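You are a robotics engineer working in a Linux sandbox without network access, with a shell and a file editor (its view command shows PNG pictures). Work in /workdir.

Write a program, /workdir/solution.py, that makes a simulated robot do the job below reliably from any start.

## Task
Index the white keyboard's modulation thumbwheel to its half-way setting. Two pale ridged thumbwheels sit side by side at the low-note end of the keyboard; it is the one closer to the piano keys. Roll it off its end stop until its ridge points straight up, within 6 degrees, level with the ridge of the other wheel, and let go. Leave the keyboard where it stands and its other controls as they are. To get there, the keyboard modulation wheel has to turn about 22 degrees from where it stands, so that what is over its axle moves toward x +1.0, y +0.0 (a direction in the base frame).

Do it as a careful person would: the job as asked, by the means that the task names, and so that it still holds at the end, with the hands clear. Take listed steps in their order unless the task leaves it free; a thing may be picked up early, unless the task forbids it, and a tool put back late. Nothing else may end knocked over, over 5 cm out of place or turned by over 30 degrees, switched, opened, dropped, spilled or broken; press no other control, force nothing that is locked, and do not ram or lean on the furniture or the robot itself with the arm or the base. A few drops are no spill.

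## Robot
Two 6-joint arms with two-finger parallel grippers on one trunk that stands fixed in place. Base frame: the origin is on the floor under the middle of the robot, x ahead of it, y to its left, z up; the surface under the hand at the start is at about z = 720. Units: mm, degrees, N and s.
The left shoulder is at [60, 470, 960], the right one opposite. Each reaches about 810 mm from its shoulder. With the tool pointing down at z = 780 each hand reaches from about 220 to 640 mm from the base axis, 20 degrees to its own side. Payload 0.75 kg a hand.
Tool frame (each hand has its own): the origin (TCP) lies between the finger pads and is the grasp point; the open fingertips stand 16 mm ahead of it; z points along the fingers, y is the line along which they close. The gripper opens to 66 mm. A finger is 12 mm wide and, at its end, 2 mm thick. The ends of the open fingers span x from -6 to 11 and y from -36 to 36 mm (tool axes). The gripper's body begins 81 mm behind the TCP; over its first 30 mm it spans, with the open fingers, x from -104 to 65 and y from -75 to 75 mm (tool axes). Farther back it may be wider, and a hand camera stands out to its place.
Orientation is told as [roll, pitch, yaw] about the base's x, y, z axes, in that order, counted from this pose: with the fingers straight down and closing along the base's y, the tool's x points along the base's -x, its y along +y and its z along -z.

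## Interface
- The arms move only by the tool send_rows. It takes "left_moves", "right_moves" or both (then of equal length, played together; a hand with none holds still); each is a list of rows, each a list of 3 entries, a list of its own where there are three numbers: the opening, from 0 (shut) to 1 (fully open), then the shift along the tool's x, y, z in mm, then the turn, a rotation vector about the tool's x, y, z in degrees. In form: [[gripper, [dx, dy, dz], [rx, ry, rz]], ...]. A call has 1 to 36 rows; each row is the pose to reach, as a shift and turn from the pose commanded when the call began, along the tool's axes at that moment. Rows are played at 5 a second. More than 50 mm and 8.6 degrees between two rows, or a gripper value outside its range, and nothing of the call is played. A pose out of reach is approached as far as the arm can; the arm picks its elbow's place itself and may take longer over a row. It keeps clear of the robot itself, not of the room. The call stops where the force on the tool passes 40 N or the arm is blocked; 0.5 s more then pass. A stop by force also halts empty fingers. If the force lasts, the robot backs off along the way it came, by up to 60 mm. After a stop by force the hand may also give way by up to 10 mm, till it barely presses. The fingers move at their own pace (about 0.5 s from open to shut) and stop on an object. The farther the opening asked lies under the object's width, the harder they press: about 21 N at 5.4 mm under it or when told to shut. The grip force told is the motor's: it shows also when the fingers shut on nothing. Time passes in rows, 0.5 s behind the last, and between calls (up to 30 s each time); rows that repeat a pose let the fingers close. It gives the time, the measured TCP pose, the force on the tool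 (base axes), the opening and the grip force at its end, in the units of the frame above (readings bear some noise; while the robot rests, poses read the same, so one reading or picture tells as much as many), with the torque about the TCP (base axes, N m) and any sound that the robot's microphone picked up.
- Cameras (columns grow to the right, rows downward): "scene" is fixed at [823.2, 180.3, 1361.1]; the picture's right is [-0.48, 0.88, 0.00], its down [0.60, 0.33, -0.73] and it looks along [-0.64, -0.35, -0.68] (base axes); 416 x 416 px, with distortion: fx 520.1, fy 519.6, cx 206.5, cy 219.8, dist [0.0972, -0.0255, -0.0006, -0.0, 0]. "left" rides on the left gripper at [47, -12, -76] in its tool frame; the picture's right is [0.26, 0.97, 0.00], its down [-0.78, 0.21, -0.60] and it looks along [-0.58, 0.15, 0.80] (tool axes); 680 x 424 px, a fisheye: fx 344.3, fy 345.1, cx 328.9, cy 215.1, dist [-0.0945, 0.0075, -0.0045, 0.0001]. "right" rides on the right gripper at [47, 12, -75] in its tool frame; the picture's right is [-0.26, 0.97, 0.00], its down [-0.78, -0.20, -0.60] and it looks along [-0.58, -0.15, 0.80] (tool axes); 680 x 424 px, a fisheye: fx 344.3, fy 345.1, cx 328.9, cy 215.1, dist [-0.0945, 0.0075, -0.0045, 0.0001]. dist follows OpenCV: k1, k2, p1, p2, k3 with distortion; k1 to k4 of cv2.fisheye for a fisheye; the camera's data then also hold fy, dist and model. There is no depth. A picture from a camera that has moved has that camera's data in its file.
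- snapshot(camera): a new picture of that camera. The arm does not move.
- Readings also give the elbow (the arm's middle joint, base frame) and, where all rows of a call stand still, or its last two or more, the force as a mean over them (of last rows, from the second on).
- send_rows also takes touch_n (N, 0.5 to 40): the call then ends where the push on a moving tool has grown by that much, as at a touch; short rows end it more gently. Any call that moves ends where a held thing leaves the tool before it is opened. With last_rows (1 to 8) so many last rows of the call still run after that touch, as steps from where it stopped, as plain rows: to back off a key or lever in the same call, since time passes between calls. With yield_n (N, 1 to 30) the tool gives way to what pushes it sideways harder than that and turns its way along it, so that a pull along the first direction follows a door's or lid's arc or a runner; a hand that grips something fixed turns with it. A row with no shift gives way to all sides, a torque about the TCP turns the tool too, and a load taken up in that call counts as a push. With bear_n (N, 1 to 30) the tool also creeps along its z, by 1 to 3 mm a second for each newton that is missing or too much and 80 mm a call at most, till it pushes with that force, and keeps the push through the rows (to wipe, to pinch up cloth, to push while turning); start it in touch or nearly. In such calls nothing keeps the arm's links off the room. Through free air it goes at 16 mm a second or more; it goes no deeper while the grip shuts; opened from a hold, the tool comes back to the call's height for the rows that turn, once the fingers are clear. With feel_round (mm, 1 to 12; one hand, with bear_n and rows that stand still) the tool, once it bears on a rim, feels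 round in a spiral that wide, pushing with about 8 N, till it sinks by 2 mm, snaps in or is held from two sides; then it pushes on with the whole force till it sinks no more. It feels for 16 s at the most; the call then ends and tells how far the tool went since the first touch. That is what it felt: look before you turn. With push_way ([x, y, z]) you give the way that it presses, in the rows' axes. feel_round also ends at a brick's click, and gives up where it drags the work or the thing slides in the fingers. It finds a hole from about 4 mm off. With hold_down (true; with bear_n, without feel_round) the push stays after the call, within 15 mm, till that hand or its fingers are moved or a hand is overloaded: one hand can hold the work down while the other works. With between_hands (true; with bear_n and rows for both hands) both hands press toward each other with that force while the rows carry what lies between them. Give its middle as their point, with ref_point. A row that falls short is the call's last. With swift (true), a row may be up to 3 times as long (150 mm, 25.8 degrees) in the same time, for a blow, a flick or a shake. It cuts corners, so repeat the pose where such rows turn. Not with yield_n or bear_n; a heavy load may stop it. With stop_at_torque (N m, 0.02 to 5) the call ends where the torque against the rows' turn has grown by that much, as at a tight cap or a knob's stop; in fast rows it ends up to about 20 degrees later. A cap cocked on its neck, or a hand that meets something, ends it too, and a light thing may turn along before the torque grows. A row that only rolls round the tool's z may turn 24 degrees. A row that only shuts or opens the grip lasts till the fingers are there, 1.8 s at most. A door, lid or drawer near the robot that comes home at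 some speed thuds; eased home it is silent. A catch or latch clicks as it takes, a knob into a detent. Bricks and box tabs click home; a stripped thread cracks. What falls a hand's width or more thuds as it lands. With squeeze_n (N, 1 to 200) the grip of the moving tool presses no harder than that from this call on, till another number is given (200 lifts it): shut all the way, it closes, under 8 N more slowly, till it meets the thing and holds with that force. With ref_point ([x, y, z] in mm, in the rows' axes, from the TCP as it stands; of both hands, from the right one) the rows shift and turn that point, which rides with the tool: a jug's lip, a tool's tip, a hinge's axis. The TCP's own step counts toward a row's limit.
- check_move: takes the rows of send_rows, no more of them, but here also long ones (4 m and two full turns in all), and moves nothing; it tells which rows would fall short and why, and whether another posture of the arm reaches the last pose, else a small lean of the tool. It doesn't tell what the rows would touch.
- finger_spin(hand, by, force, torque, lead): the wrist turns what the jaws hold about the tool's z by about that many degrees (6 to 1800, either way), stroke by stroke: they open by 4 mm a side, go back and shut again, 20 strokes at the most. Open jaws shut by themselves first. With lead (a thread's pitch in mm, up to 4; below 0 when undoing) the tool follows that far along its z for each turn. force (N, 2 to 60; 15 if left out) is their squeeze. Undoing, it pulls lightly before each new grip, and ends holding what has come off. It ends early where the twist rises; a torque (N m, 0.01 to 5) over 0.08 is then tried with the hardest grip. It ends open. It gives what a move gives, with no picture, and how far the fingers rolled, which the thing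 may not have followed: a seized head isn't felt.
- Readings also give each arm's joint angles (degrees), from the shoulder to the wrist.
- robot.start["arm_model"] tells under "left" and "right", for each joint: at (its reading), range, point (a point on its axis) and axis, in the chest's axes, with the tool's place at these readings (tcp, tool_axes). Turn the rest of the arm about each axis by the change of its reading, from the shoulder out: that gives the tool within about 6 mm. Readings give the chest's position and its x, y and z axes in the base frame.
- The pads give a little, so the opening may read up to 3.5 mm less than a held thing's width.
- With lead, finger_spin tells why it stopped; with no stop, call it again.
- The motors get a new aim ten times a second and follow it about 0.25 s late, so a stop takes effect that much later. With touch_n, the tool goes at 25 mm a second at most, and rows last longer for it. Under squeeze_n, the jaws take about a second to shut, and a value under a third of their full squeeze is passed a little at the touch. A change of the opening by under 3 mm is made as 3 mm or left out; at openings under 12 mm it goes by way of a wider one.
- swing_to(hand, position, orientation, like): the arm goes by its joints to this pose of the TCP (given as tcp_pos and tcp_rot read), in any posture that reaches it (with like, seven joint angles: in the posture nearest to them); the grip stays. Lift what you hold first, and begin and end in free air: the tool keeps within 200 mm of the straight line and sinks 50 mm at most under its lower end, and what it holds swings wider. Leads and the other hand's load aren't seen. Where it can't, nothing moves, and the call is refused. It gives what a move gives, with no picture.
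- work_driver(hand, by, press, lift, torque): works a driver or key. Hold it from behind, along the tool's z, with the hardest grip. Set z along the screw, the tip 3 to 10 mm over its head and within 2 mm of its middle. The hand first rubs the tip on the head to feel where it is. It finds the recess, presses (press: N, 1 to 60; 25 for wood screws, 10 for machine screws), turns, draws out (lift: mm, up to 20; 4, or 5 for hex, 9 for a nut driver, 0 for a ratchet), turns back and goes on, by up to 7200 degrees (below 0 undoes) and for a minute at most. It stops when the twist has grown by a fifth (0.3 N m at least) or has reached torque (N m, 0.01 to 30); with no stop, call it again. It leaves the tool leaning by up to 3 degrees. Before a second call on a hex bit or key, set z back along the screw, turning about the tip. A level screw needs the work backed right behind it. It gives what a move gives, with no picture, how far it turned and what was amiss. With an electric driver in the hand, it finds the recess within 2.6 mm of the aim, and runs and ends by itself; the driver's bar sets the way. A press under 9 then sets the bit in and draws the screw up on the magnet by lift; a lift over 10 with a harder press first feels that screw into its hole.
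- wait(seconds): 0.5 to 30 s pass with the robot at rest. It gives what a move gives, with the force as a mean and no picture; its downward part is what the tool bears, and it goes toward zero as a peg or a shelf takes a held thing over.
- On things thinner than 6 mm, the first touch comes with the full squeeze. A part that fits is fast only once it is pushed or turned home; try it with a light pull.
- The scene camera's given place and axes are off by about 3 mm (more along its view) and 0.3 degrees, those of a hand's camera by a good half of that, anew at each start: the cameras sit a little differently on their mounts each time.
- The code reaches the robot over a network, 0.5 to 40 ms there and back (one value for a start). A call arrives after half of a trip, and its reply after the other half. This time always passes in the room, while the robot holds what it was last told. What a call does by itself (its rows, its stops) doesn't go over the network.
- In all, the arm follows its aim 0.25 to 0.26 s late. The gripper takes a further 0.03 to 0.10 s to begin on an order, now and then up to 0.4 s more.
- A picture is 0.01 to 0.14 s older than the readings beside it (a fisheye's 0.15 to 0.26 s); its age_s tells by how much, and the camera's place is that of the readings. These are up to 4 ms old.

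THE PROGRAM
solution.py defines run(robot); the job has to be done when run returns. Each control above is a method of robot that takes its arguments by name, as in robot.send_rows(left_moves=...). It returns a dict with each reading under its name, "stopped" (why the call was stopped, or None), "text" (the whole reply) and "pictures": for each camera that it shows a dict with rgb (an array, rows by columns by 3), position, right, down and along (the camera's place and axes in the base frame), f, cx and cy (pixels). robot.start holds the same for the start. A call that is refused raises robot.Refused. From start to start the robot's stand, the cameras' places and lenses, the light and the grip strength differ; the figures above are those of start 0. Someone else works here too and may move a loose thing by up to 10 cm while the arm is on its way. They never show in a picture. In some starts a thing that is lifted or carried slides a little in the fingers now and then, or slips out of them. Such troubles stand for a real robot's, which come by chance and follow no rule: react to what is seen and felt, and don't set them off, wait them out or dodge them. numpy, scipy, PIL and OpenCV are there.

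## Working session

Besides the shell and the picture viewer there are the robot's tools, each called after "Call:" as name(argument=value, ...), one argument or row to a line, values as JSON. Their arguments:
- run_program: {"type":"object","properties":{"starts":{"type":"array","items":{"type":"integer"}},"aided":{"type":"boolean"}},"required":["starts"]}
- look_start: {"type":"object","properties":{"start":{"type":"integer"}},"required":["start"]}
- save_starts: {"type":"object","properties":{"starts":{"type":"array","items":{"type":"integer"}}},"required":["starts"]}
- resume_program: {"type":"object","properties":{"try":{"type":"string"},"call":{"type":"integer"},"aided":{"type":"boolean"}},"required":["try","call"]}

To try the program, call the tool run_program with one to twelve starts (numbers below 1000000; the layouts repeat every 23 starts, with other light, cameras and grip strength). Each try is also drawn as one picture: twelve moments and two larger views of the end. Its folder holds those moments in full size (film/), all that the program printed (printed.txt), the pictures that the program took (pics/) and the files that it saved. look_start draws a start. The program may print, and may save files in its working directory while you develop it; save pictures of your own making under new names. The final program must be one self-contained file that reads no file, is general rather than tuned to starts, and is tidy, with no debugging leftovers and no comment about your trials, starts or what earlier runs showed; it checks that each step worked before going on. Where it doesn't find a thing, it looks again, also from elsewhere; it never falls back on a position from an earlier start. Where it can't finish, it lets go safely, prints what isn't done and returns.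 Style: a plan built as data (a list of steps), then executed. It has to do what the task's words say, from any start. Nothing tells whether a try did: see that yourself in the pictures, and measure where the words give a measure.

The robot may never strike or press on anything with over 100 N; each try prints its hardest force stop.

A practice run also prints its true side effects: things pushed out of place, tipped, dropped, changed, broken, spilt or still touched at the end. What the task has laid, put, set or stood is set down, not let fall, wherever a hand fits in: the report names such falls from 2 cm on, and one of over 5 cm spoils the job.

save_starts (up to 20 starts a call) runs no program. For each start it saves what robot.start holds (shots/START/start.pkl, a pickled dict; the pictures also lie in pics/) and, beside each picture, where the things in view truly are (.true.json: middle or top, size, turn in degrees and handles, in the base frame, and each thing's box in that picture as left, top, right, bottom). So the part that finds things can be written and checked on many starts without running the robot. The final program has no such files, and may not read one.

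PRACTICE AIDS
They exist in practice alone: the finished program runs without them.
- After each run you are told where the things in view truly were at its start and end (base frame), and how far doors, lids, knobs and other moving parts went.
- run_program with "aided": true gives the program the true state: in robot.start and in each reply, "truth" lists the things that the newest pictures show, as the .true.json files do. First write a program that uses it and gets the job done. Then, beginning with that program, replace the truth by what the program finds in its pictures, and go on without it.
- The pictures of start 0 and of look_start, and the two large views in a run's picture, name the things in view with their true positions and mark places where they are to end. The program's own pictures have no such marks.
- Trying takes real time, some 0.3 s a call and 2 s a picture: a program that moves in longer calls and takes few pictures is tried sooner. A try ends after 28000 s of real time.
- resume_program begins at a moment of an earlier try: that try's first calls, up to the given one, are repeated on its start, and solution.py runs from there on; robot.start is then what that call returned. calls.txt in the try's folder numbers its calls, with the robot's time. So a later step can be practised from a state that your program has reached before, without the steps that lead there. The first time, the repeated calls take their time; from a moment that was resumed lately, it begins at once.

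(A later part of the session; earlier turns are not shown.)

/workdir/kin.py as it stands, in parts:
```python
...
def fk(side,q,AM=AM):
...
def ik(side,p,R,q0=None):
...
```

Call:
run_program(
  starts=[5,4],
  aided=true,
)

```text
start 5: the program ran to its end; ended at 35 s after 37 calls; force stops 0; side effects: none; picture: runs/003_start5/film.png
truly, at the start (base frame, mm): keyboard modulation wheel middle [499.0, -10.0, 759.0], turned to -22.0 degrees (shut -22.0, open 22.0); low g key middle [496.0, -153.0, 750.0], turned to -0.0 degrees (shut 0.0, open 4.0); low f key middle [497.0, -131.0, 750.0], turned to -0.0 degrees (shut 0.0, open 4.0); low a key middle [496.0, -174.0, 750.0], turned to -0.0 degrees (shut 0.0, open 4.0); low e key middle [498.0, -114.0, 750.0], turned to -0.0 degrees (shut 0.0, open 4.0); low b key middle [497.0, -196.0, 750.0], turned to -0.0 degrees (shut 0.0, open 4.0); keyboard scale button middle [488.0, -42.0, 760.0], slid to -0.0 (shut 0.0, open 2.0); low d key middle [497.0, -92.0, 750.0], turned to -0.0 degrees (shut 0.0, open 4.0); middle c key middle [498.0, -213.0, 750.0], turned to -0.0 degrees (shut 0.0, open 4.0); low f sharp key middle [521.0, -141.0, 755.0], turned to -0.0 degrees (shut 0.0, open 4.0); low g sharp key middle [521.0, -163.0, 755.0], turned to -0.0 degrees (shut 0.0, open 4.0); low c key middle [498.0, -70.0, 750.0], turned to -0.0 degrees (shut 0.0, open 4.0); middle d key middle [497.0, -235.0, 750.0], turned to -0.0 degrees (shut 0.0, open 4.0); low a sharp key middle [521.0, -186.0, 755.0], turned to -0.0 degrees (shut 0.0, open 4.0); low d sharp key middle [521.0, -103.0, 755.0], turned to -0.0 degrees (shut 0.0, open 4.0); mono synth tune knob middle [524.0, 152.0, 772.0], turned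 to 60.0 degrees (shut 0.0, open 280.0)
truly, at the end (base frame, mm): keyboard modulation wheel middle [499.0, -10.0, 759.0], turned to -22.0 degrees (shut -22.0, open 22.0); keyboard scale button middle [488.0, -42.0, 760.0], slid to -0.0 (shut 0.0, open 2.0); keyboard chord button middle [508.0, -42.0, 760.0], slid to -0.0 (shut 0.0, open 2.0); keyboard bend wheel middle [508.0, 18.0, 760.0], turned to 0.0 degrees (shut -22.0, open 22.0); keyboard arpeggio button middle [528.0, -42.0, 760.0], slid to -0.0 (shut 0.0, open 2.0); low c key middle [498.0, -70.0, 750.0], turned to -0.0 degrees (shut 0.0, open 4.0); low d key middle [497.0, -92.0, 750.0], turned to -0.0 degrees (shut 0.0, open 4.0); low c sharp key middle [521.0, -81.0, 755.0], turned to -0.0 degrees (shut 0.0, open 4.0); low d sharp key middle [521.0, -103.0, 755.0], turned to -0.0 degrees (shut 0.0, open 4.0); low e key middle [498.0, -114.0, 750.0], turned to -0.0 degrees (shut 0.0, open 4.0); keyboard octave up button middle [572.0, -2.0, 760.0], slid to -0.0 (shut 0.0, open 2.0); keyboard octave down button middle [572.0, 24.0, 760.0], slid to -0.0 (shut 0.0, open 2.0); low f key middle [497.0, -131.0, 750.0], turned to -0.0 degrees (shut 0.0, open 4.0); keyboard gate knob middle [588.0, -65.0, 766.0], turned to 170.0 degrees (shut 0.0, open 280.0); low f sharp key middle [521.0, -141.0, 755.0], turned to -0.0 degrees (shut 0.0, open 4.0); low g key middle [496.0, -153.0, 750.0], turned to -0.0 degrees (shut 0.0, open 4.0)
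truly, parts that move: keyboard modulation wheel turns from -22 (shut) to 22 (open) degrees: -22 at the start, -22 to -22 on the way, -22 at the end; low g key turns from 0 (shut) to 4 (open) degrees: -0 at the start, -0 to -0 on the way, -0 at the end; low f key turns from 0 (shut) to 4 (open) degrees: -0 at the start, -0 to -0 on the way, -0 at the end; low a key turns from 0 (shut) to 4 (open) degrees: -0 at the start, -0 to -0 on the way, -0 at the end; low e key turns from 0 (shut) to 4 (open) degrees: -0 at the start, -0 to -0 on the way, -0 at the end; low b key turns from 0 (shut) to 4 (open) degrees: -0 at the start, -0 to -0 on the way, -0 at the end; keyboard scale button slides from 0 (shut) to 2 (open) mm: -0 at the start, -0 to -0 on the way, -0 at the end; low d key turns from 0 (shut) to 4 (open) degrees: -0 at the start, -0 to -0 on the way, -0 at the end
 [471.8 -10.  837.7] pos [469.7 -12.3 838.9] rot [0.3, 37.8, -180.0] F [-13.5 -19.7   4.1] w 66.0 None []
cmd [501.8 -10.  807.7] pos [500.5  -9.3 809.6] rot [0.1, 38.0, 179.8] F [-14.3 -18.5   5.2] w 66.0 None []
cmd [501.8 -10.  807.7] pos [500.7  -9.1 809.6] rot [0.3, 38.0, -179.9] F [ -9.8 -12.    4.4] w 49.9 None []
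cmd [501.8 -10.  807.7] pos [501.4  -7.7 809.8] rot [-0.2, 38.1, 179.9] F [ -9.5 -11.    4.3] w 32.9 None []
cmd [501.8 -10.  807.7] pos [501.6  -7.7 809.7] rot [-0.2, 38.1, 179.9] F [ -7.2 -10.1   4. ] w 17.0 None []
cmd [501.8 -10.  807.7] pos [501.8  -7.8 809.6] rot [-0.2, 38.1, 179.9] F [-6.6 -9.6  3.6] w 6.0 None []
cmd [501.8 -10.  807.7] pos [501.6  -8.1 809.2] rot [-0.2, 38.1, 179.9] F [0.2 0.8 2.6] w 0.0 None []
cmd [441.8 -10.  857.7] pos [441.5 -11.9 838.8] rot [1.8, 37.2, -178.8] F [13.5 21.9 -7.4] w 0.0 None []
cmd [431.8 -10.  817.7] pos [434.5  -7.3 826.7] rot [-0.7, 38.5, 179.3] F [2.8 4.8 6.1] w 0.0 None []
cmd [451.8 -10.  802.7] pos [449.8 -10.7 805.5] rot [0.2, 38.1, 179.9] F [-12.  -18.8   5.4] w 0.0 None []
cmd [471.8 -10.  802.7] pos [470.1  -9.3 806.8] rot [-0.3, 38.2, 180.0] F [-13.9 -21.6   5.1] w 0.0 None []
cmd [451.8 -40.  802.7] pos [449.5 -42.7 786.1] rot [2.1, 37.1, -178.7] F [10.8 20.  -9.2] w 0.0 None []
cmd [451.8  10.  802.7] pos [454.1   9.  805.9] rot [-0.3, 38.2, 179.7] F [-12.3 -25.1   4.2] w 0.0 None []
cmd [416.8 -10.  802.7] pos [418.4 -15.2 783.4] rot [2.3, 37.3, -178.8] F [10.8 21.1 -8.7] w 0.0 None []
cmd [511.8 -10.  807.7] pos [511.1  -8.4 810. ] rot [-0.3, 38.1, 179.9] F [-17.1 -24.3   3. ] w 0.0 None []
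time: 33.7
left_tcp_pos: [330.0, 331.9, 1017.2]
left_tcp_rot: [0.5, 1.0, 0.1]
left_force: [3.7, -2.4, -0.8]
left_mean force: [3.4, -2.14, -0.28]
left_moment: [0.0, 0.07, 0.04]
left_width: 66.0
left_gripper_force: 0.1
left_joint angles: [27.0, -9.1, 0.0, 108.5, 0.1, 81.8, 27.1]
left_elbow: [70.1, 464.9, 1265.9]
right_tcp_pos: [511.1, -8.4, 810.0]
right_tcp_rot: [-0.3, 38.1, 179.9]
right_force: [-17.1, -24.3, 3.0]
right_mean force: [-15.74, -22.76, 3.78]
right_moment: [0.34, -0.19, 0.31]
right_width: 0.0
right_gripper_force: 26.0
right_joint angles: [54.6, 57.2, 0.0, 53.3, -39.4, 52.1, -105.5]
right_elbow: [224.9, -238.1, 1072.0]
right joints allow a turn about the tool's z of: [280.0, -70.0]
chest position: [-0.1, 0.1, 960.0]
chest axes: [[1.0, 0.0, 0.0], [0.0, 1.0, 0.0], [0.0, 0.0, 1.0]]
cmd [441.8 -10.  887.7] pos [441.5 -11.6 869.3] rot [1.8, 37.2, -178.8] F [13.5 21.8 -6.1] w 0.0 None []

start 4: the program ran to its end; ended at 36 s after 37 calls; force stops 0; side effects: none; picture: runs/003_start4/film.png
truly, at the start (base frame, mm): keyboard modulation wheel middle [499.0, 40.0, 759.0], turned to -22.0 degrees (shut -22.0, open 22.0); middle d key middle [497.0, -185.0, 750.0], turned to -0.0 degrees (shut 0.0, open 4.0); middle c key middle [498.0, -163.0, 750.0], turned to -0.0 degrees (shut 0.0, open 4.0); low b key middle [497.0, -146.0, 750.0], turned to -0.0 degrees (shut 0.0, open 4.0); middle e key middle [498.0, -207.0, 750.0], turned to -0.0 degrees (shut 0.0, open 4.0); low a key middle [496.0, -124.0, 750.0], turned to -0.0 degrees (shut 0.0, open 4.0); middle f key middle [497.0, -224.0, 750.0], turned to -0.0 degrees (shut 0.0, open 4.0); middle c sharp key middle [521.0, -174.0, 755.0], turned to -0.0 degrees (shut 0.0, open 4.0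); low g key middle [496.0, -103.0, 750.0], turned to -0.0 degrees (shut 0.0, open 4.0); middle d sharp key middle [521.0, -196.0, 755.0], turned to -0.0 degrees (shut 0.0, open 4.0); low a sharp key middle [521.0, -136.0, 755.0], turned to -0.0 degrees (shut 0.0, open 4.0); middle g key middle [496.0, -246.0, 750.0], turned to -0.0 degrees (shut 0.0, open 4.0); low g sharp key middle [521.0, -114.0, 755.0], turned to -0.0 degrees (shut 0.0, open 4.0); middle f sharp key middle [521.0, -234.0, 755.0], turned to -0.0 degrees (shut 0.0, open 4.0); low f key middle [497.0, -81.0, 750.0], turned to -0.0 degrees (shut 0.0, open 4.0); middle a key middle [496.0, -267.0, 750.0], turned to -0.0 degrees (shut 0.0, open 4.0)
truly, at the end (base frame, mm): keyboard modulation wheel middle [499.0, 40.0, 759.0], turned to -22.0 degrees (shut -22.0, open 22.0); keyboard scale button middle [488.0, 8.0, 760.0], slid to -0.0 (shut 0.0, open 2.0); keyboard bend wheel middle [508.0, 68.0, 760.0], turned to 0.0 degrees (shut -22.0, open 22.0); keyboard chord button middle [508.0, 8.0, 760.0], slid to -0.0 (shut 0.0, open 2.0); keyboard arpeggio button middle [528.0, 8.0, 760.0], slid to -0.0 (shut 0.0, open 2.0); low c key middle [498.0, -20.0, 750.0], turned to -0.0 degrees (shut 0.0, open 4.0); low d key middle [497.0, -42.0, 750.0], turned to -0.0 degrees (shut 0.0, open 4.0); low c sharp key middle [521.0, -31.0, 755.0], turned to -0.0 degrees (shut 0.0, open 4.0); keyboard octave up button middle [572.0, 48.0, 760.0], slid to -0.0 (shut 0.0, open 2.0); low d sharp key middle [521.0, -54.0, 755.0], turned to -0.0 degrees (shut 0.0, open 4.0); low e key middle [498.0, -64.0, 750.0], turned to -0.0 degrees (shut 0.0, open 4.0); keyboard octave down button middle [572.0, 74.0, 760.0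], slid to -0.0 (shut 0.0, open 2.0); low f key middle [497.0, -81.0, 750.0], turned to -0.0 degrees (shut 0.0, open 4.0); keyboard gate knob middle [588.0, -15.0, 766.0], turned to 170.0 degrees (shut 0.0, open 280.0); mono synth noise knob middle [554.0, 172.0, 780.0], turned to 30.0 degrees (shut 0.0, open 280.0); keyboard tie button middle [600.0, 48.0, 760.0], slid to -0.0 (shut 0.0, open 2.0)
truly, parts that move: keyboard modulation wheel turns from -22 (shut) to 22 (open) degrees: -22 at the start, -22 to -22 on the way, -22 at the end; middle d key turns from 0 (shut) to 4 (open) degrees: -0 at the start, -0 to -0 on the way, -0 at the end; middle c key turns from 0 (shut) to 4 (open) degrees: -0 at the start, -0 to -0 on the way, -0 at the end; low b key turns from 0 (shut) to 4 (open) degrees: -0 at the start, -0 to -0 on the way, -0 at the end; middle e key turns from 0 (shut) to 4 (open) degrees: -0 at the start, -0 to -0 on the way, -0 at the end; low a key turns from 0 (shut) to 4 (open) degrees: -0 at the start, -0 to -0 on the way, -0 at the end; middle f key turns from 0 (shut) to 4 (open) degrees: -0 at the start, -0 to -0 on the way, -0 at the end; middle c sharp key turns from 0 (shut) to 4 (open) degrees: -0 at the start, -0 to -0 on the way, -0 at the end
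837.7] pos [469.3  39.7 840.6] rot [-0.5, 38.0, 179.8] F [-11.1  16.4   3.9] w 65.9 None []
cmd [501.8  40.  807.7] pos [500.9  39.8 811.6] rot [-0.4, 38.1, -180.0] F [-14.5  16.4   4.8] w 65.9 None []
cmd [501.8  40.  807.7] pos [502.2  38.5 812.3] rot [0.2, 38.2, -179.6] F [-0.8  2.7  4.4] w 49.9 None []
cmd [501.8  40.  807.7] pos [501.9  38.1 811.4] rot [0.4, 38.1, -179.5] F [-0.6  0.4  3.1] w 33.1 None []
cmd [501.8  40.  807.7] pos [501.6  38.3 811. ] rot [0.3, 37.9, -179.6] F [-8.9 12.5  2.8] w 17.2 None []
cmd [501.8  40.  807.7] pos [502.2  38.5 811.3] rot [0.2, 38.1, -179.7] F [-2.9  5.5  2.9] w 5.9 None []
cmd [501.8  40.  807.7] pos [502.   38.3 810.9] rot [0.4, 38.0, -179.5] F [-0.7  0.   2.4] w 0.0 None []
cmd [441.8  40.  857.7] pos [441.9  42.  841.8] rot [-1.5, 37.4, 179.2] F [ 11.8 -18.7  -7.5] w 0.0 None []
cmd [431.8  40.  817.7] pos [434.5  39.  826.4] rot [0.8, 38.7, -179.1] F [ 3.4 -4.6  5.3] w 0.0 None []
cmd [451.8  40.  802.7] pos [449.5  41.3 806.4] rot [0.0, 38.2, -179.8] F [-10.4  14.8   5.5] w 0.0 None []
cmd [471.8  40.  802.7] pos [469.8  40.8 806.6] rot [0.1, 38.3, -180.0] F [-12.1  16.4   5.4] w 0.0 None []
cmd [451.8  10.  802.7] pos [453.2  11.8 806.3] rot [0.1, 38.4, -179.9] F [-10.9  20.8   4.3] w 0.0 None []
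cmd [451.8  60.  802.7] pos [449.2  62.2 786.9] rot [-1.8, 37.3, 179.0] F [ 10.8 -18.3  -8.7] w 0.0 None []
cmd [416.8  40.  802.7] pos [417.6  44.1 787.2] rot [-1.6, 37.5, 179.0] F [  7.3 -12.9  -8.7] w 0.0 None []
cmd [511.8  40.  807.7] pos [510.9  39.4 811.3] rot [0.3, 38.3, -180.0] F [-15.3  20.4   3.4] w 0.0 None []
time: 34.2
left_tcp_pos: [510.9, 39.4, 811.3]
left_tcp_rot: [0.3, 38.3, -180.0]
left_force: [-15.3, 20.4, 3.4]
left_mean force: [-13.87, 18.65, 3.78]
left_moment: [-0.27, -0.17, -0.25]
left_width: 0.0
left_gripper_force: 23.6
left_joint angles: [52.7, 51.2, 0.0, 65.1, -42.5, 46.5, -102.0]
left_elbow: [224.0, 254.1, 1101.2]
right_tcp_pos: [329.0, -330.1, 1017.5]
right_tcp_rot: [-0.2, 0.6, -0.1]
right_force: [3.4, 1.5, -0.5]
right_mean force: [3.64, 2.23, -0.7]
right_moment: [0.02, -0.06, -0.03]
right_width: 65.9
right_gripper_force: 0.0
right_joint angles: [27.4, -9.4, 0.0, 108.7, 0.1, 81.4, 27.4]
right_elbow: [69.1, -466.0, 1265.8]
left joints allow a turn about the tool's z of: [70.0, -270.0]
chest position: [0.0, 0.1, 960.0]
chest axes: [[1.0, 0.0, 0.0], [0.0, 1.0, 0.0], [0.0, 0.0, 1.0]]
cmd [441.8  40.  887.7] pos [443.1  41.1 872.2] rot [-1.6, 37.6, 178.9] F [ 12.1 -18.4  -5.5] w 0.0 None []
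```

```bash
cd /workdir; cat > an1.py <<'EOF'
import pickle,cv2,numpy as np,sys
from kin import *
np.set_printoptions(precision=2,suppress=True,linewidth=200)
for run,side in (('003_start5','right'),('003_start4','left')):
    L=pickle.load(open(f'runs/{run}/log.pkl','rb'))
    for l in L:
        q=np.array(l['last'][side+'_joint angles'])
        qc,c=ik(side,l['cp'],l['cR'],q)
        P,R,J=fk(side,q)
        print(l['tag'].ljust(16),q,'cmd-q',qc-q,'fkerr',P-l['last'][side+'_tcp_pos'], 'tau',J[:3].T@np.array(l['last'][side+'_force'])/1000+J[3:].T@np.array(l['last'][side+'_moment']))
    print(J[:3]*np.pi/180)
L=pickle.load(open('runs/003_start5/log.pkl','rb'))
ims=[l['rep']['pictures']['right']['rgb'] for l in L if 'right' in l['rep']['pictures']]
sel=[0,2,4,7,10,11]
m=np.vstack([np.hstack([ims[i] for i in sel[r*2:r*2+2]]) for r in range(3)])
cv2.imwrite('v/a.png',m[...,::-1])
EOF
python3 an1.py
```

```text
high             [  60.5   41.6    0.    67.1  -39.3   57.5 -101.7] cmd-q [ 0.14  0.25 -0.    0.28 -0.53 -0.5   0.54] fkerr [0.35 0.02 0.36] tau [-2.67  1.64  6.04  0.86  4.35  0.01]
mid              [  58.    48.7    0.    64.2  -41.    52.9 -100.7] cmd-q [-0.12  0.6   0.   -0.84  0.01 -0.18 -0.14] fkerr [-0.36  0.21  0.02] tau [-2.19  0.76  5.5   0.8   4.63  0.05]
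g1               [  55.5   55.9    0.    55.9  -40.3   52.1 -103.4] cmd-q [-0.22  0.08 -0.    0.37 -0.06 -0.64 -0.1 ] fkerr [0.12 0.48 0.73] tau [-1.84  0.54  4.78  0.51  4.43  0.  ]
g0.75            [  55.5   56.     0.    55.9  -40.3   52.1 -103.7] cmd-q [-0.22 -0.02 -0.    0.37 -0.06 -0.64  0.2 ] fkerr [-0.23  0.06 -0.37] tau [-1.02 -0.13  2.94  0.32  2.99 -0.  ]
g0.5             [  55.4   56.     0.    55.8  -40.3   51.7 -103.6] cmd-q [-0.12 -0.02  0.    0.47 -0.06 -0.24  0.1 ] fkerr [ 0.4  -0.37  0.24] tau [-0.45 -0.57  2.35  0.35  2.32  0.01]
g0.25            [  55.4   56.     0.    55.8  -40.3   51.6 -103.6] cmd-q [-0.12 -0.02  0.    0.47 -0.06 -0.14  0.1 ] fkerr [ 0.26 -0.03  0.4 ] tau [-1.13 -0.66  1.94  0.11  2.11 -0.01]
g0.1             [  55.4   56.1    0.    55.8  -40.3   51.6 -103.6] cmd-q [-0.12 -0.12  0.    0.47 -0.06 -0.14  0.1 ] fkerr [-0.09 -0.14 -0.61] tau [-1.2  -0.47  1.92  0.14  2.03  0.  ]
g0               [  55.4   56.1    0.    55.8  -40.3   51.6 -103.5] cmd-q [-0.12 -0.12  0.    0.47 -0.06 -0.14  0.  ] fkerr [ 0.11  0.16 -0.21] tau [ 0.16 -1.65 -1.   -0.15 -0.11  0.04]
(-50, 0, 850)    [ 60.6  46.4   0.   68.5 -41.6  53.9 -98.2] cmd-q [ 0.04 -2.12  0.    0.44 -0.02  0.07  0.2 ] fkerr [-0.33  0.17 -0.34] tau [ 2.41  0.9  -5.22 -0.47 -4.99  0.03]
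(-60, 0, 810)    [ 61.6  46.8   0.   70.9 -44.5  51.  -92.6] cmd-q [-0.01  0.37 -0.    0.91 -0.24 -0.64  0.38] fkerr [-0.63  0.09 -0.63] tau [ 0.2  -3.96 -3.27 -0.8  -0.56  0.02]
(-40, 0, 795)    [ 59.9  50.1   0.   68.5 -44.6  49.8 -93.7] cmd-q [-0.2   0.54  0.   -0.39  0.07 -0.44 -0.28] fkerr [ 0.21 -0.01  0.58] tau [-2.08  0.54  5.26  0.71  4.28 -0.02]
(-20, 0, 795)    [ 58.1  52.1   0.   64.4 -43.3  49.7 -97.3] cmd-q [-0.22  0.64 -0.   -0.56  0.19  0.1  -0.17] fkerr [-0.18  0.24 -0.19] tau [-2.22  0.52  5.44  0.71  4.07  0.  ]
(-40, -30, 795)  [ 58.1  48.    0.   76.9 -47.4  45.5 -91.1] cmd-q [-0.11 -2.04  0.    0.69 -0.28 -0.53  0.46] fkerr [-0.09 -0.06 -0.42] tau [ 2.87  1.6  -4.36 -0.34 -3.61  0.04]
(-40, 20, 795)   [ 60.5  53.9   0.   60.9 -42.6  52.6 -96.4] cmd-q [ 0.25  0.36 -0.   -0.13  0.07  0.09  0.01] fkerr [ 0.2  -0.11  0.02] tau [-3.71  1.39  6.15  0.56  4.7  -0.05]
(-75, 0, 795)    [ 62.7  49.9   0.   73.6 -46.5  49.5 -88.6] cmd-q [ 0.36 -2.39 -0.    0.85 -0.05 -0.32  0.33] fkerr [ 0.2  -0.15 -0.05] tau [ 2.37  1.11 -4.72 -0.54 -3.81  0.02]
(20, 0, 800)     [  54.6   57.2    0.    53.3  -39.4   52.1 -105.5] cmd-q [-0.16  0.23 -0.    0.03 -0.05  0.    0.04] fkerr [-0.17  0.28  0.39] tau [-2.75  2.15  6.34  0.67  4.79 -0.04]
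scene            [  54.6   57.2    0.    53.3  -39.4   52.1 -105.5] cmd-q [-0.16  0.23 -0.    0.03 -0.05  0.    0.04] fkerr [-0.17  0.28  0.39] tau [-2.75  2.15  6.34  0.67  4.79 -0.04]
[[ -8.06  -1.51  -2.65  -2.09  -0.72   0.  ]
 [  7.87  -2.13  -3.73   0.73  -3.36   0.  ]
 [  0.   -11.13  -6.17  -1.63  -0.59   0.  ]]
high             [ 58.8  35.9   0.   77.6 -41.4  52.6 -99.2] cmd-q [ 0.17  0.77 -0.   -0.68 -0.21  0.08  0.08] fkerr [0.46 0.26 0.01] tau [-2.53  0.83  5.18  0.74  3.9   0.07]
mid              [ 56.4  43.9   0.   73.2 -43.3  48.8 -98.4] cmd-q [-0.28  0.31 -0.    0.09 -0.16 -0.73  0.25] fkerr [ 0.46 -0.14  0.28] tau [-2.2   0.36  4.8   0.69  3.81  0.05]
g1               [  53.6   50.2    0.    67.   -43.2   47.1 -100.4] cmd-q [-0.15  0.4   0.    0.08 -0.02 -0.79  0.08] fkerr [0.3  0.61 0.51] tau [-1.22  0.51  4.99  0.72  3.88 -0.  ]
g0.75            [  53.6   50.4    0.    66.6  -43.    46.9 -100.4] cmd-q [-0.15  0.2   0.    0.48 -0.22 -0.59  0.08] fkerr [-0.38 -0.11 -0.17] tau [-1.1  -2.03 -0.47 -0.29  0.81  0.05]
g0.5             [  53.5   50.4    0.    66.6  -42.9   46.7 -100.4] cmd-q [-0.05  0.2  -0.    0.48 -0.32 -0.39  0.08] fkerr [0.58 0.33 0.65] tau [-0.07 -1.5  -0.56 -0.33  0.39 -0.1 ]
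g0.25            [  53.5   50.5    0.    66.5  -42.6   46.8 -100.7] cmd-q [-0.05  0.1  -0.    0.58 -0.62 -0.49  0.38] fkerr [0.39 0.13 0.08] tau [-1.47  0.33  3.3   0.36  2.33 -0.02]
g0.1             [  53.5   50.5    0.    66.5  -43.    46.8 -100.5] cmd-q [-0.05  0.1  -0.    0.58 -0.22 -0.49  0.18] fkerr [0.58 0.12 0.4 ] tau [-1.13 -0.95  0.72  0.04  0.95  0.07]
g0               [  53.5   50.5    0.    66.5  -42.7   46.7 -100.5] cmd-q [-0.05  0.1   0.    0.58 -0.52 -0.39  0.18] fkerr [ 0.24 -0.17  0.38] tau [ 0.15 -1.15 -0.44 -0.25  0.31 -0.09]
(-50, 0, 850)    [ 58.9  41.1   0.   78.1 -44.1  49.5 -95.4] cmd-q [ 0.07 -1.78  0.    0.25  0.26  0.18 -0.17] fkerr [-0.06 -0.31  0.24] tau [ 2.27  1.38 -4.57 -0.34 -4.22  0.07]
(-60, 0, 810)    [ 59.9  41.8   0.   80.7 -47.9  46.5 -88.9] cmd-q [ 0.05  0.74 -0.    0.29  0.23 -0.31 -0.21] fkerr [-0.06 -0.55  0.54] tau [-0.03 -3.49 -3.24 -0.75 -0.55  0.08]
(-40, 0, 795)    [ 58.2  45.2   0.   78.3 -48.   45.2 -90.1] cmd-q [-0.2   0.75 -0.   -0.71  0.33 -0.21 -0.54] fkerr [ 0.41 -0.24  0.36] tau [-1.59 -0.13  4.32  0.76  3.33  0.07]
(-20, 0, 795)    [ 56.3  47.1   0.   74.6 -46.7  45.2 -93.6] cmd-q [-0.18  0.76 -0.   -0.88  0.52 -0.03 -0.59] fkerr [ 0.18  0.41 -0.33] tau [-1.56  0.01  4.68  0.64  3.43 -0.04]
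(-40, -30, 795)  [ 59.6  50.    0.   68.8 -45.   49.2 -93.6] cmd-q [ 0.11  0.64 -0.   -0.71  0.48  0.18 -0.38] fkerr [-0.46  0.12 -0.2 ] tau [-2.88  0.79  5.39  0.59  3.83 -0.07]
(-40, 20, 795)   [ 56.9  45.1   0.   82.7 -50.1  42.7 -88.3] cmd-q [-0.14 -1.91  0.    0.5   0.17 -0.36 -0.21] fkerr [0.59 0.19 0.16] tau [ 2.45  1.43 -4.39 -0.44 -3.3   0.06]
(-75, 0, 795)    [ 61.2  44.9   0.   83.2 -50.2  45.  -84.7] cmd-q [ 0.27 -1.84 -0.    0.26  0.41  0.16 -0.13] fkerr [ 0.25  0.25 -0.17] tau [ 1.77  1.96 -2.77 -0.33 -2.95 -0.05]
(20, 0, 800)     [  52.7   51.2    0.    65.1  -42.5   46.5 -102. ] cmd-q [-0.1   0.63  0.   -0.5   0.23  0.21 -0.25] fkerr [ 0.27 -0.06  0.65] tau [-2.36  1.36  5.89  0.7   3.99 -0.03]
scene            [  52.7   51.2    0.    65.1  -42.5   46.5 -102. ] cmd-q [-0.1   0.63  0.   -0.5   0.23  0.21 -0.25] fkerr [ 0.27 -0.06  0.65] tau [-2.36  1.36  5.89  0.7   3.99 -0.03]
[[ -7.52  -1.57  -3.06  -1.94  -0.56  -0.  ]
 [ -7.87   2.06   4.02  -0.53   3.41  -0.  ]
 [ -0.   -10.75  -6.02  -1.53  -0.47  -0.  ]]
```

View /workdir/v/a.png

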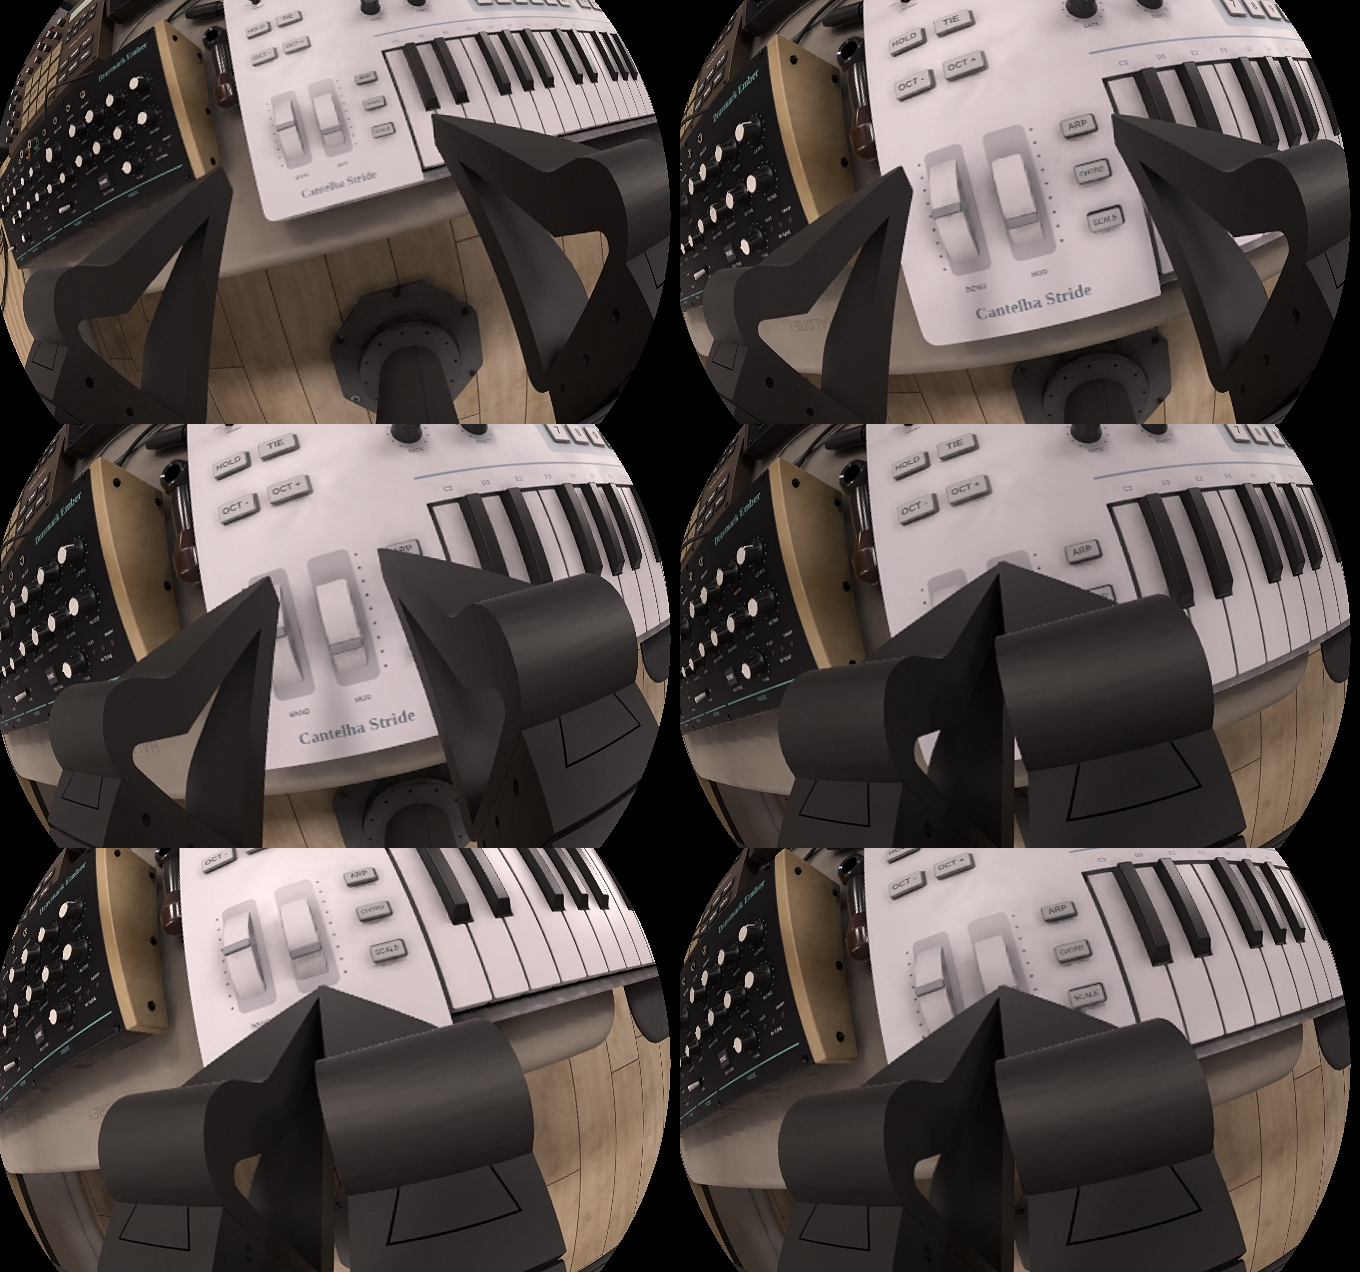

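View /workdir/runs/003_start4/film.png

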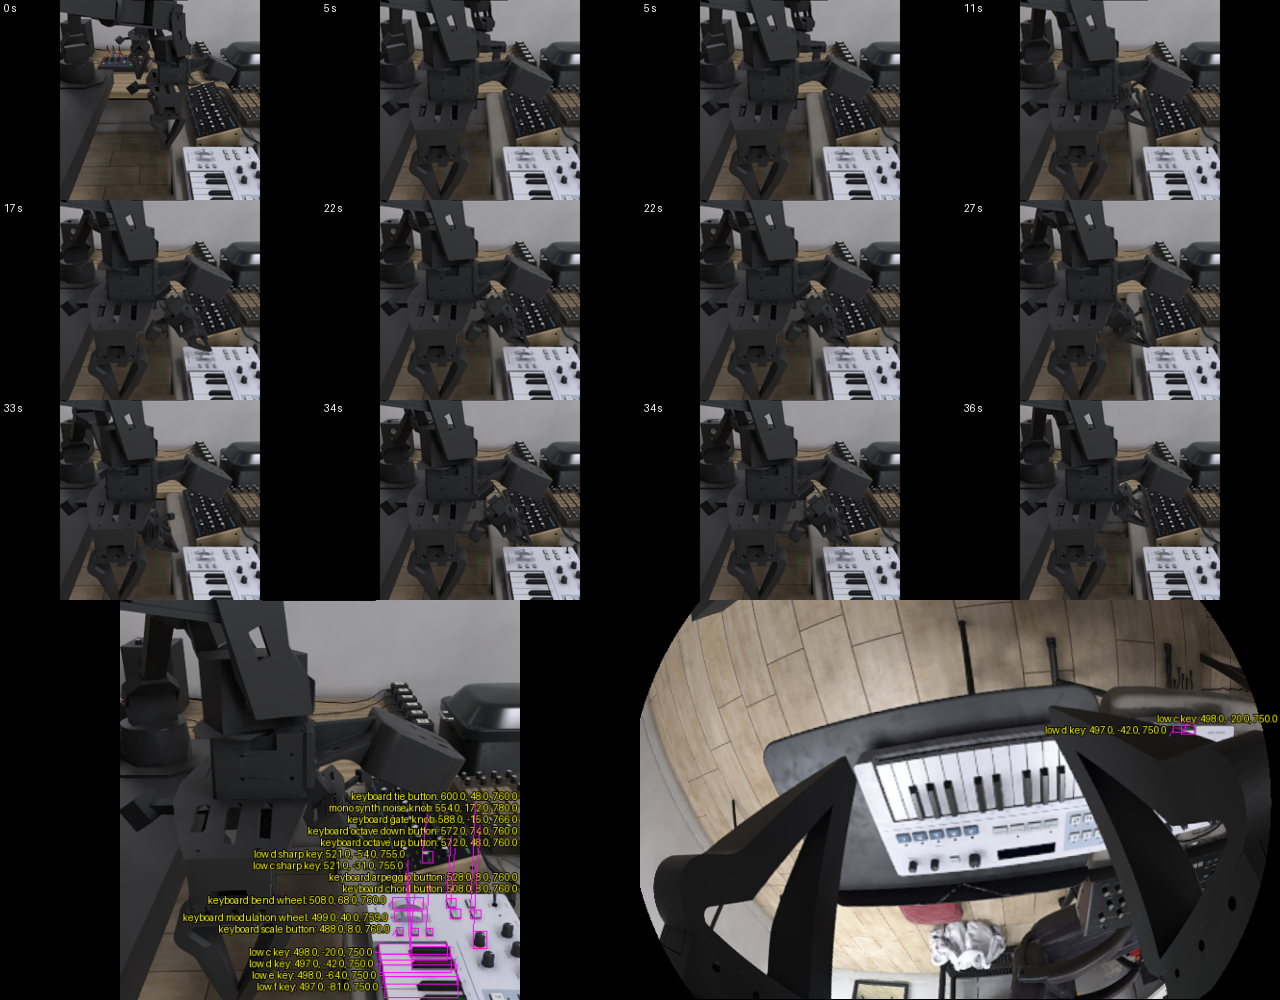

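```bash
cd /workdir; cat > cam.py <<'EOF'
import numpy as np,cv2,pickle
from scipy.spatial.transform import Rotation as Rot
from scipy.optimize import least_squares
def proj_c(pic,X):
    X=np.asarray(X,float); x,y,z=X[...,0],X[...,1],X[...,2]; k=pic['dist']
    if pic['model']=='fisheye':
        r=np.hypot(x,y)+1e-12; th=np.arctan2(r,z); t2=th*th
        s=th*(1+t2*(k[0]+t2*(k[1]+t2*(k[2]+t2*k[3]))))/r; u,v=x*s,y*s
    else:
        a,b=x/z,y/z; r2=a*a+b*b; s=1+r2*(k[0]+r2*(k[1]+r2*k[4]))
        u=a*s+2*k[2]*a*b+k[3]*(r2+2*a*a); v=b*s+k[2]*(r2+2*b*b)+2*k[3]*a*b
    return np.stack([pic['cx']+pic['f']*u,pic['cy']+pic['fy']*v],-1)
def ray_c(pic,uv):
    uv=np.asarray(uv,float); u=(uv[...,0]-pic['cx'])/pic['f']; v=(uv[...,1]-pic['cy'])/pic['fy']; k=pic['dist']
    rd=np.hypot(u,v)+1e-12; th=rd.copy()
    for _ in range(12):
        t2=th*th; th=rd/(1+t2*(k[0]+t2*(k[1]+t2*(k[2]+t2*k[3]))))
    s=np.sin(th)/rd
    return np.stack([u*s,v*s,np.cos(th)],-1)
def pose_of(pic,origin=(0,0,0)):
    R=np.c_[pic['right'],pic['down'],pic['along']]; u,_,vt=np.linalg.svd(R)
    return u@vt,np.array(pic['position'])-origin
def proj(pic,pose,X): return proj_c(pic,(np.asarray(X,float)-pose[1])@pose[0])
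def pnp(pic,pose,X,uv):
    def mk(p): return Rot.from_rotvec(p[:3]/100).as_matrix()@pose[0],pose[1]+p[3:]
    r=least_squares(lambda p:(proj(pic,mk(p),X)-uv).ravel(),np.zeros(6))
    return mk(r.x),r.fun.reshape(-1,2)
def ortho(pic,pose,xr=(-70,110),yr=(-110,80),s=5,z=0,img=None):
    # rows: x falling, columns: y falling
    xs=np.arange(xr[1],xr[0],-1/s); ys=np.arange(yr[1],yr[0],-1/s)
    X=np.stack([*np.meshgrid(xs,ys,indexing='ij'),np.full((len(xs),len(ys)),z)],-1)
    uv=proj(pic,pose,X).astype(np.float32)
    return cv2.remap(pic['rgb'] if img is None else img,uv[...,0],uv[...,1],cv2.INTER_CUBIC)
def grid(im,xr,yr,s,step=10):
    im=im.copy()
    for x in range(int(np.ceil(xr[0]/step))*step,xr[1],step):
        r=int((xr[1]-x)*s); cv2.line(im,(0,r),(12,r),(255,0,0),1); cv2.putText(im,str(x),(14,r+4),0,.4,(255,0,0),1)
    for y in range(int(np.ceil(yr[0]/step))*step,yr[1],step):
        c=int((yr[1]-y)*s); cv2.line(im,(c,0),(c,12),(255,0,0),1); cv2.putText(im,str(y),(c-10,24),0,.4,(255,0,0),1)
    return im
EOF
python3 -c "
from cam import *
L=pickle.load(open('runs/003_start5/log.pkl','rb'))
pic=L[2]['rep']['pictures']['right']
cv2.imwrite('v/a.png',cv2.resize(pic['rgb'][0:360,180:500],None,fx=4,fy=4,interpolation=cv2.INTER_CUBIC)[...,::-1])
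"
```

```text
(no output)
```

View /workdir/v/a.png

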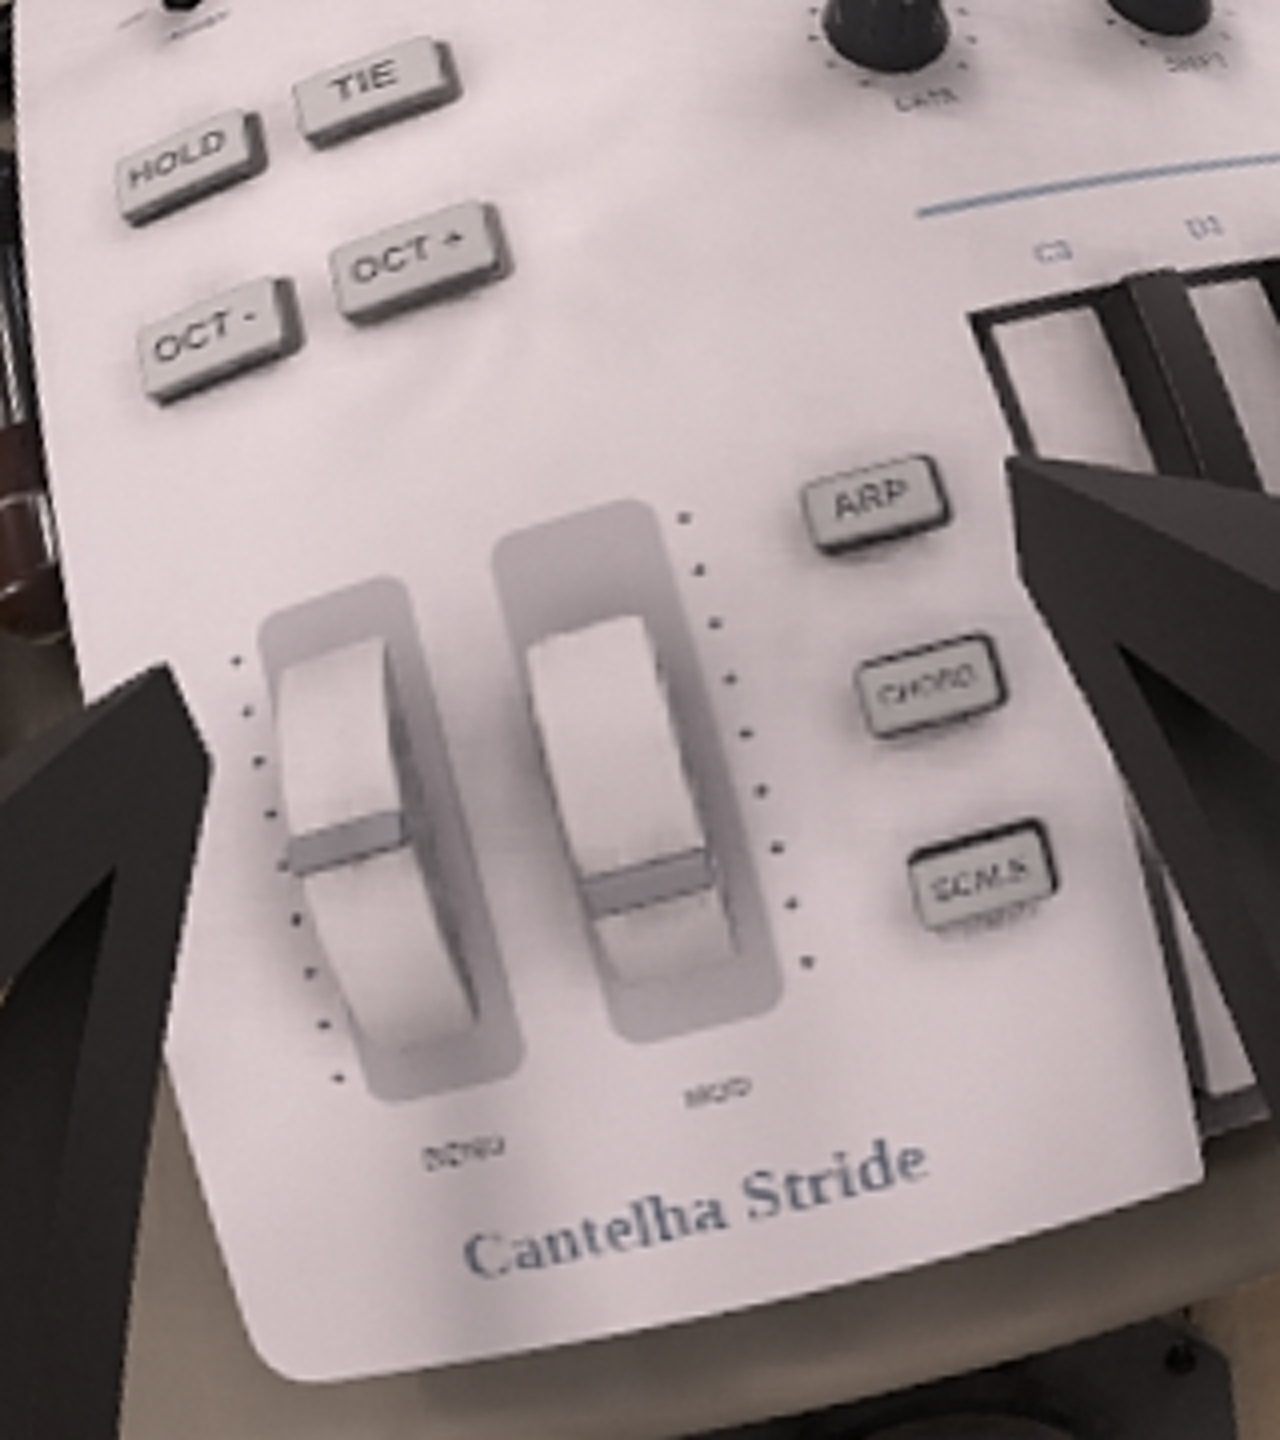

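```bash
cd /workdir; cat > an2.py <<'EOF'
from cam import *
np.set_printoptions(precision=2,suppress=True,linewidth=200)
L=pickle.load(open('runs/003_start5/log.pkl','rb'))
pic=L[2]['rep']['pictures']['right']
def P(u,v): return [180+(u+.5)/4-.5,(v+.5)/4-.5]
X=[[-20,-32,3],[0,-32,3],[20,-32,3],[64,8,3],[64,34,3],[92,8,3],[92,34,3],[0,28,10]]
uv=[P(980,881),P(926,682),P(870,498),P(410,254),P(208,336),P(366,81),P(180,160),P(342,846)]
p0=pose_of(pic,(508,-10,758))
pose,res=pnp(pic,p0,np.array(X),np.array(uv))
print(res,pose[1]-p0[1],Rot.from_matrix(pose[0]@p0[0].T).as_rotvec(degrees=True))
def hit(uv,z=0):
    d=pose[0]@ray_c(pic,uv); return pose[1]+d*(z-pose[1][2])/d[2]
D1=[(685,518),(700,570),(715,624),(730,679),(746,734),(762,791),(777,847),(792,904),(808,962)]
D2=[(237,661),(247,712),(258,762),(271,814),(283,866),(296,919),(310,972),(324,1024),(338,1077)]
for d in D1+D2: print(hit(P(*d)))
xr=(-70,110);yr=(-110,80)
cv2.imwrite('v/a.png',grid(ortho(pic,pose,xr,yr,7),xr,yr,7)[...,::-1])
EOF
python3 an2.py
```

```text
[[ 0.1   0.09]
 [ 0.32  0.79]
 [-0.06 -0.22]
 [-0.5   0.05]
 [ 0.03 -0.18]
 [-0.27  0.09]
 [ 0.1   0.23]
 [ 0.21 -0.81]] [  2.2  -10.26  -1.17] [ 2.62  0.58 -2.8 ]
[ 23.94 -13.01   0.  ]
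[ 18.08 -12.99   0.  ]
[ 12.16 -12.94   0.  ]
[  6.24 -12.89   0.  ]
[  0.38 -12.96   0.  ]
[ -5.62 -13.01   0.  ]
[-11.46 -13.01   0.  ]
[-17.4  -13.01   0.  ]
[-23.48 -13.12   0.  ]
[24.36 39.49  0.  ]
[18.32 39.61  0.  ]
[12.46 39.63  0.  ]
[ 6.42 39.51  0.  ]
[ 0.49 39.56  0.  ]
[-5.53 39.56  0.  ]
[-11.55  39.5    0.  ]
[-17.46  39.46   0.  ]
[-23.49  39.49   0.  ]
```

View /workdir/v/a.png

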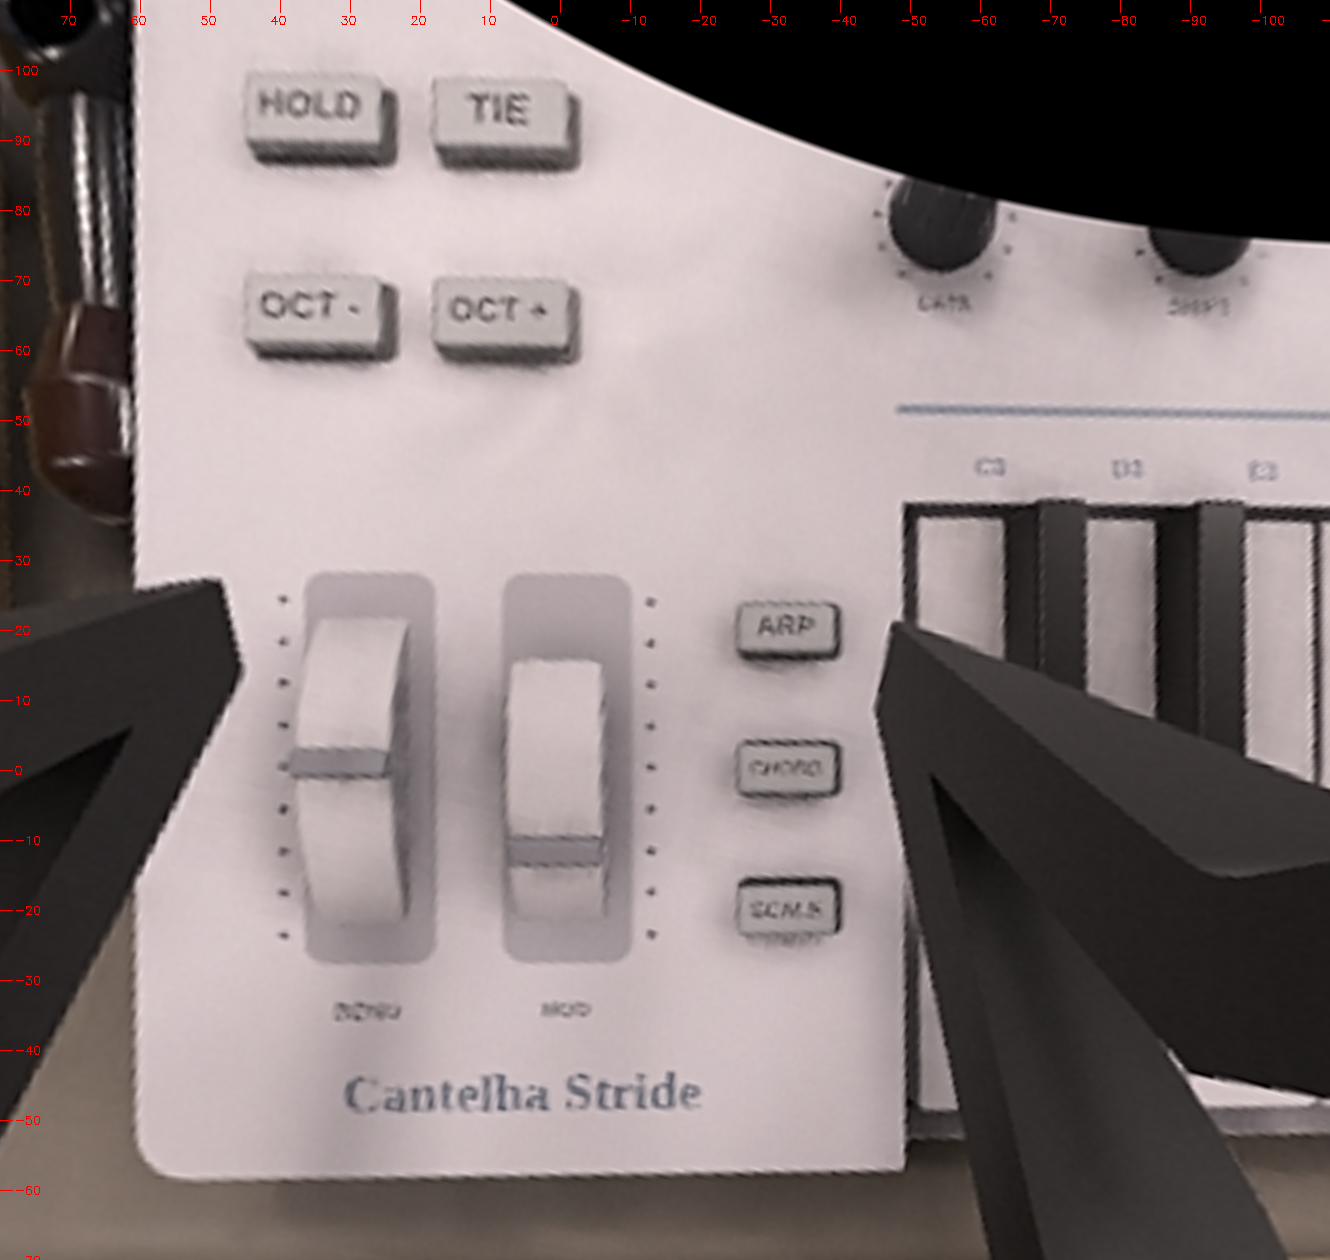

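```bash
cd /workdir; cat > an3.py <<'EOF'
from cam import *
L=pickle.load(open('runs/003_start5/log.pkl','rb'))
rows=[]
for i in (2,4,5,7):
    pic=L[i]['rep']['pictures']['right']
    im=pic['rgb'][100:215,205:460].astype(np.float32)/255
    rows.append(cv2.resize((im**0.6*255).astype(np.uint8),None,fx=5,fy=5,interpolation=cv2.INTER_CUBIC))
cv2.imwrite('v/a.png',np.vstack(rows[:3])[...,::-1])
L=pickle.load(open('runs/003_start4/log.pkl','rb'))
pic=L[-1]['rep']['pictures']['scene']
im=pic['rgb'][150:416,130:416].astype(np.float32)/255
cv2.imwrite('v/b.png',cv2.resize((im**0.6*255).astype(np.uint8),None,fx=4,fy=4,interpolation=cv2.INTER_CUBIC)[...,::-1])
EOF
python3 an3.py
```

```text
(no output)
```

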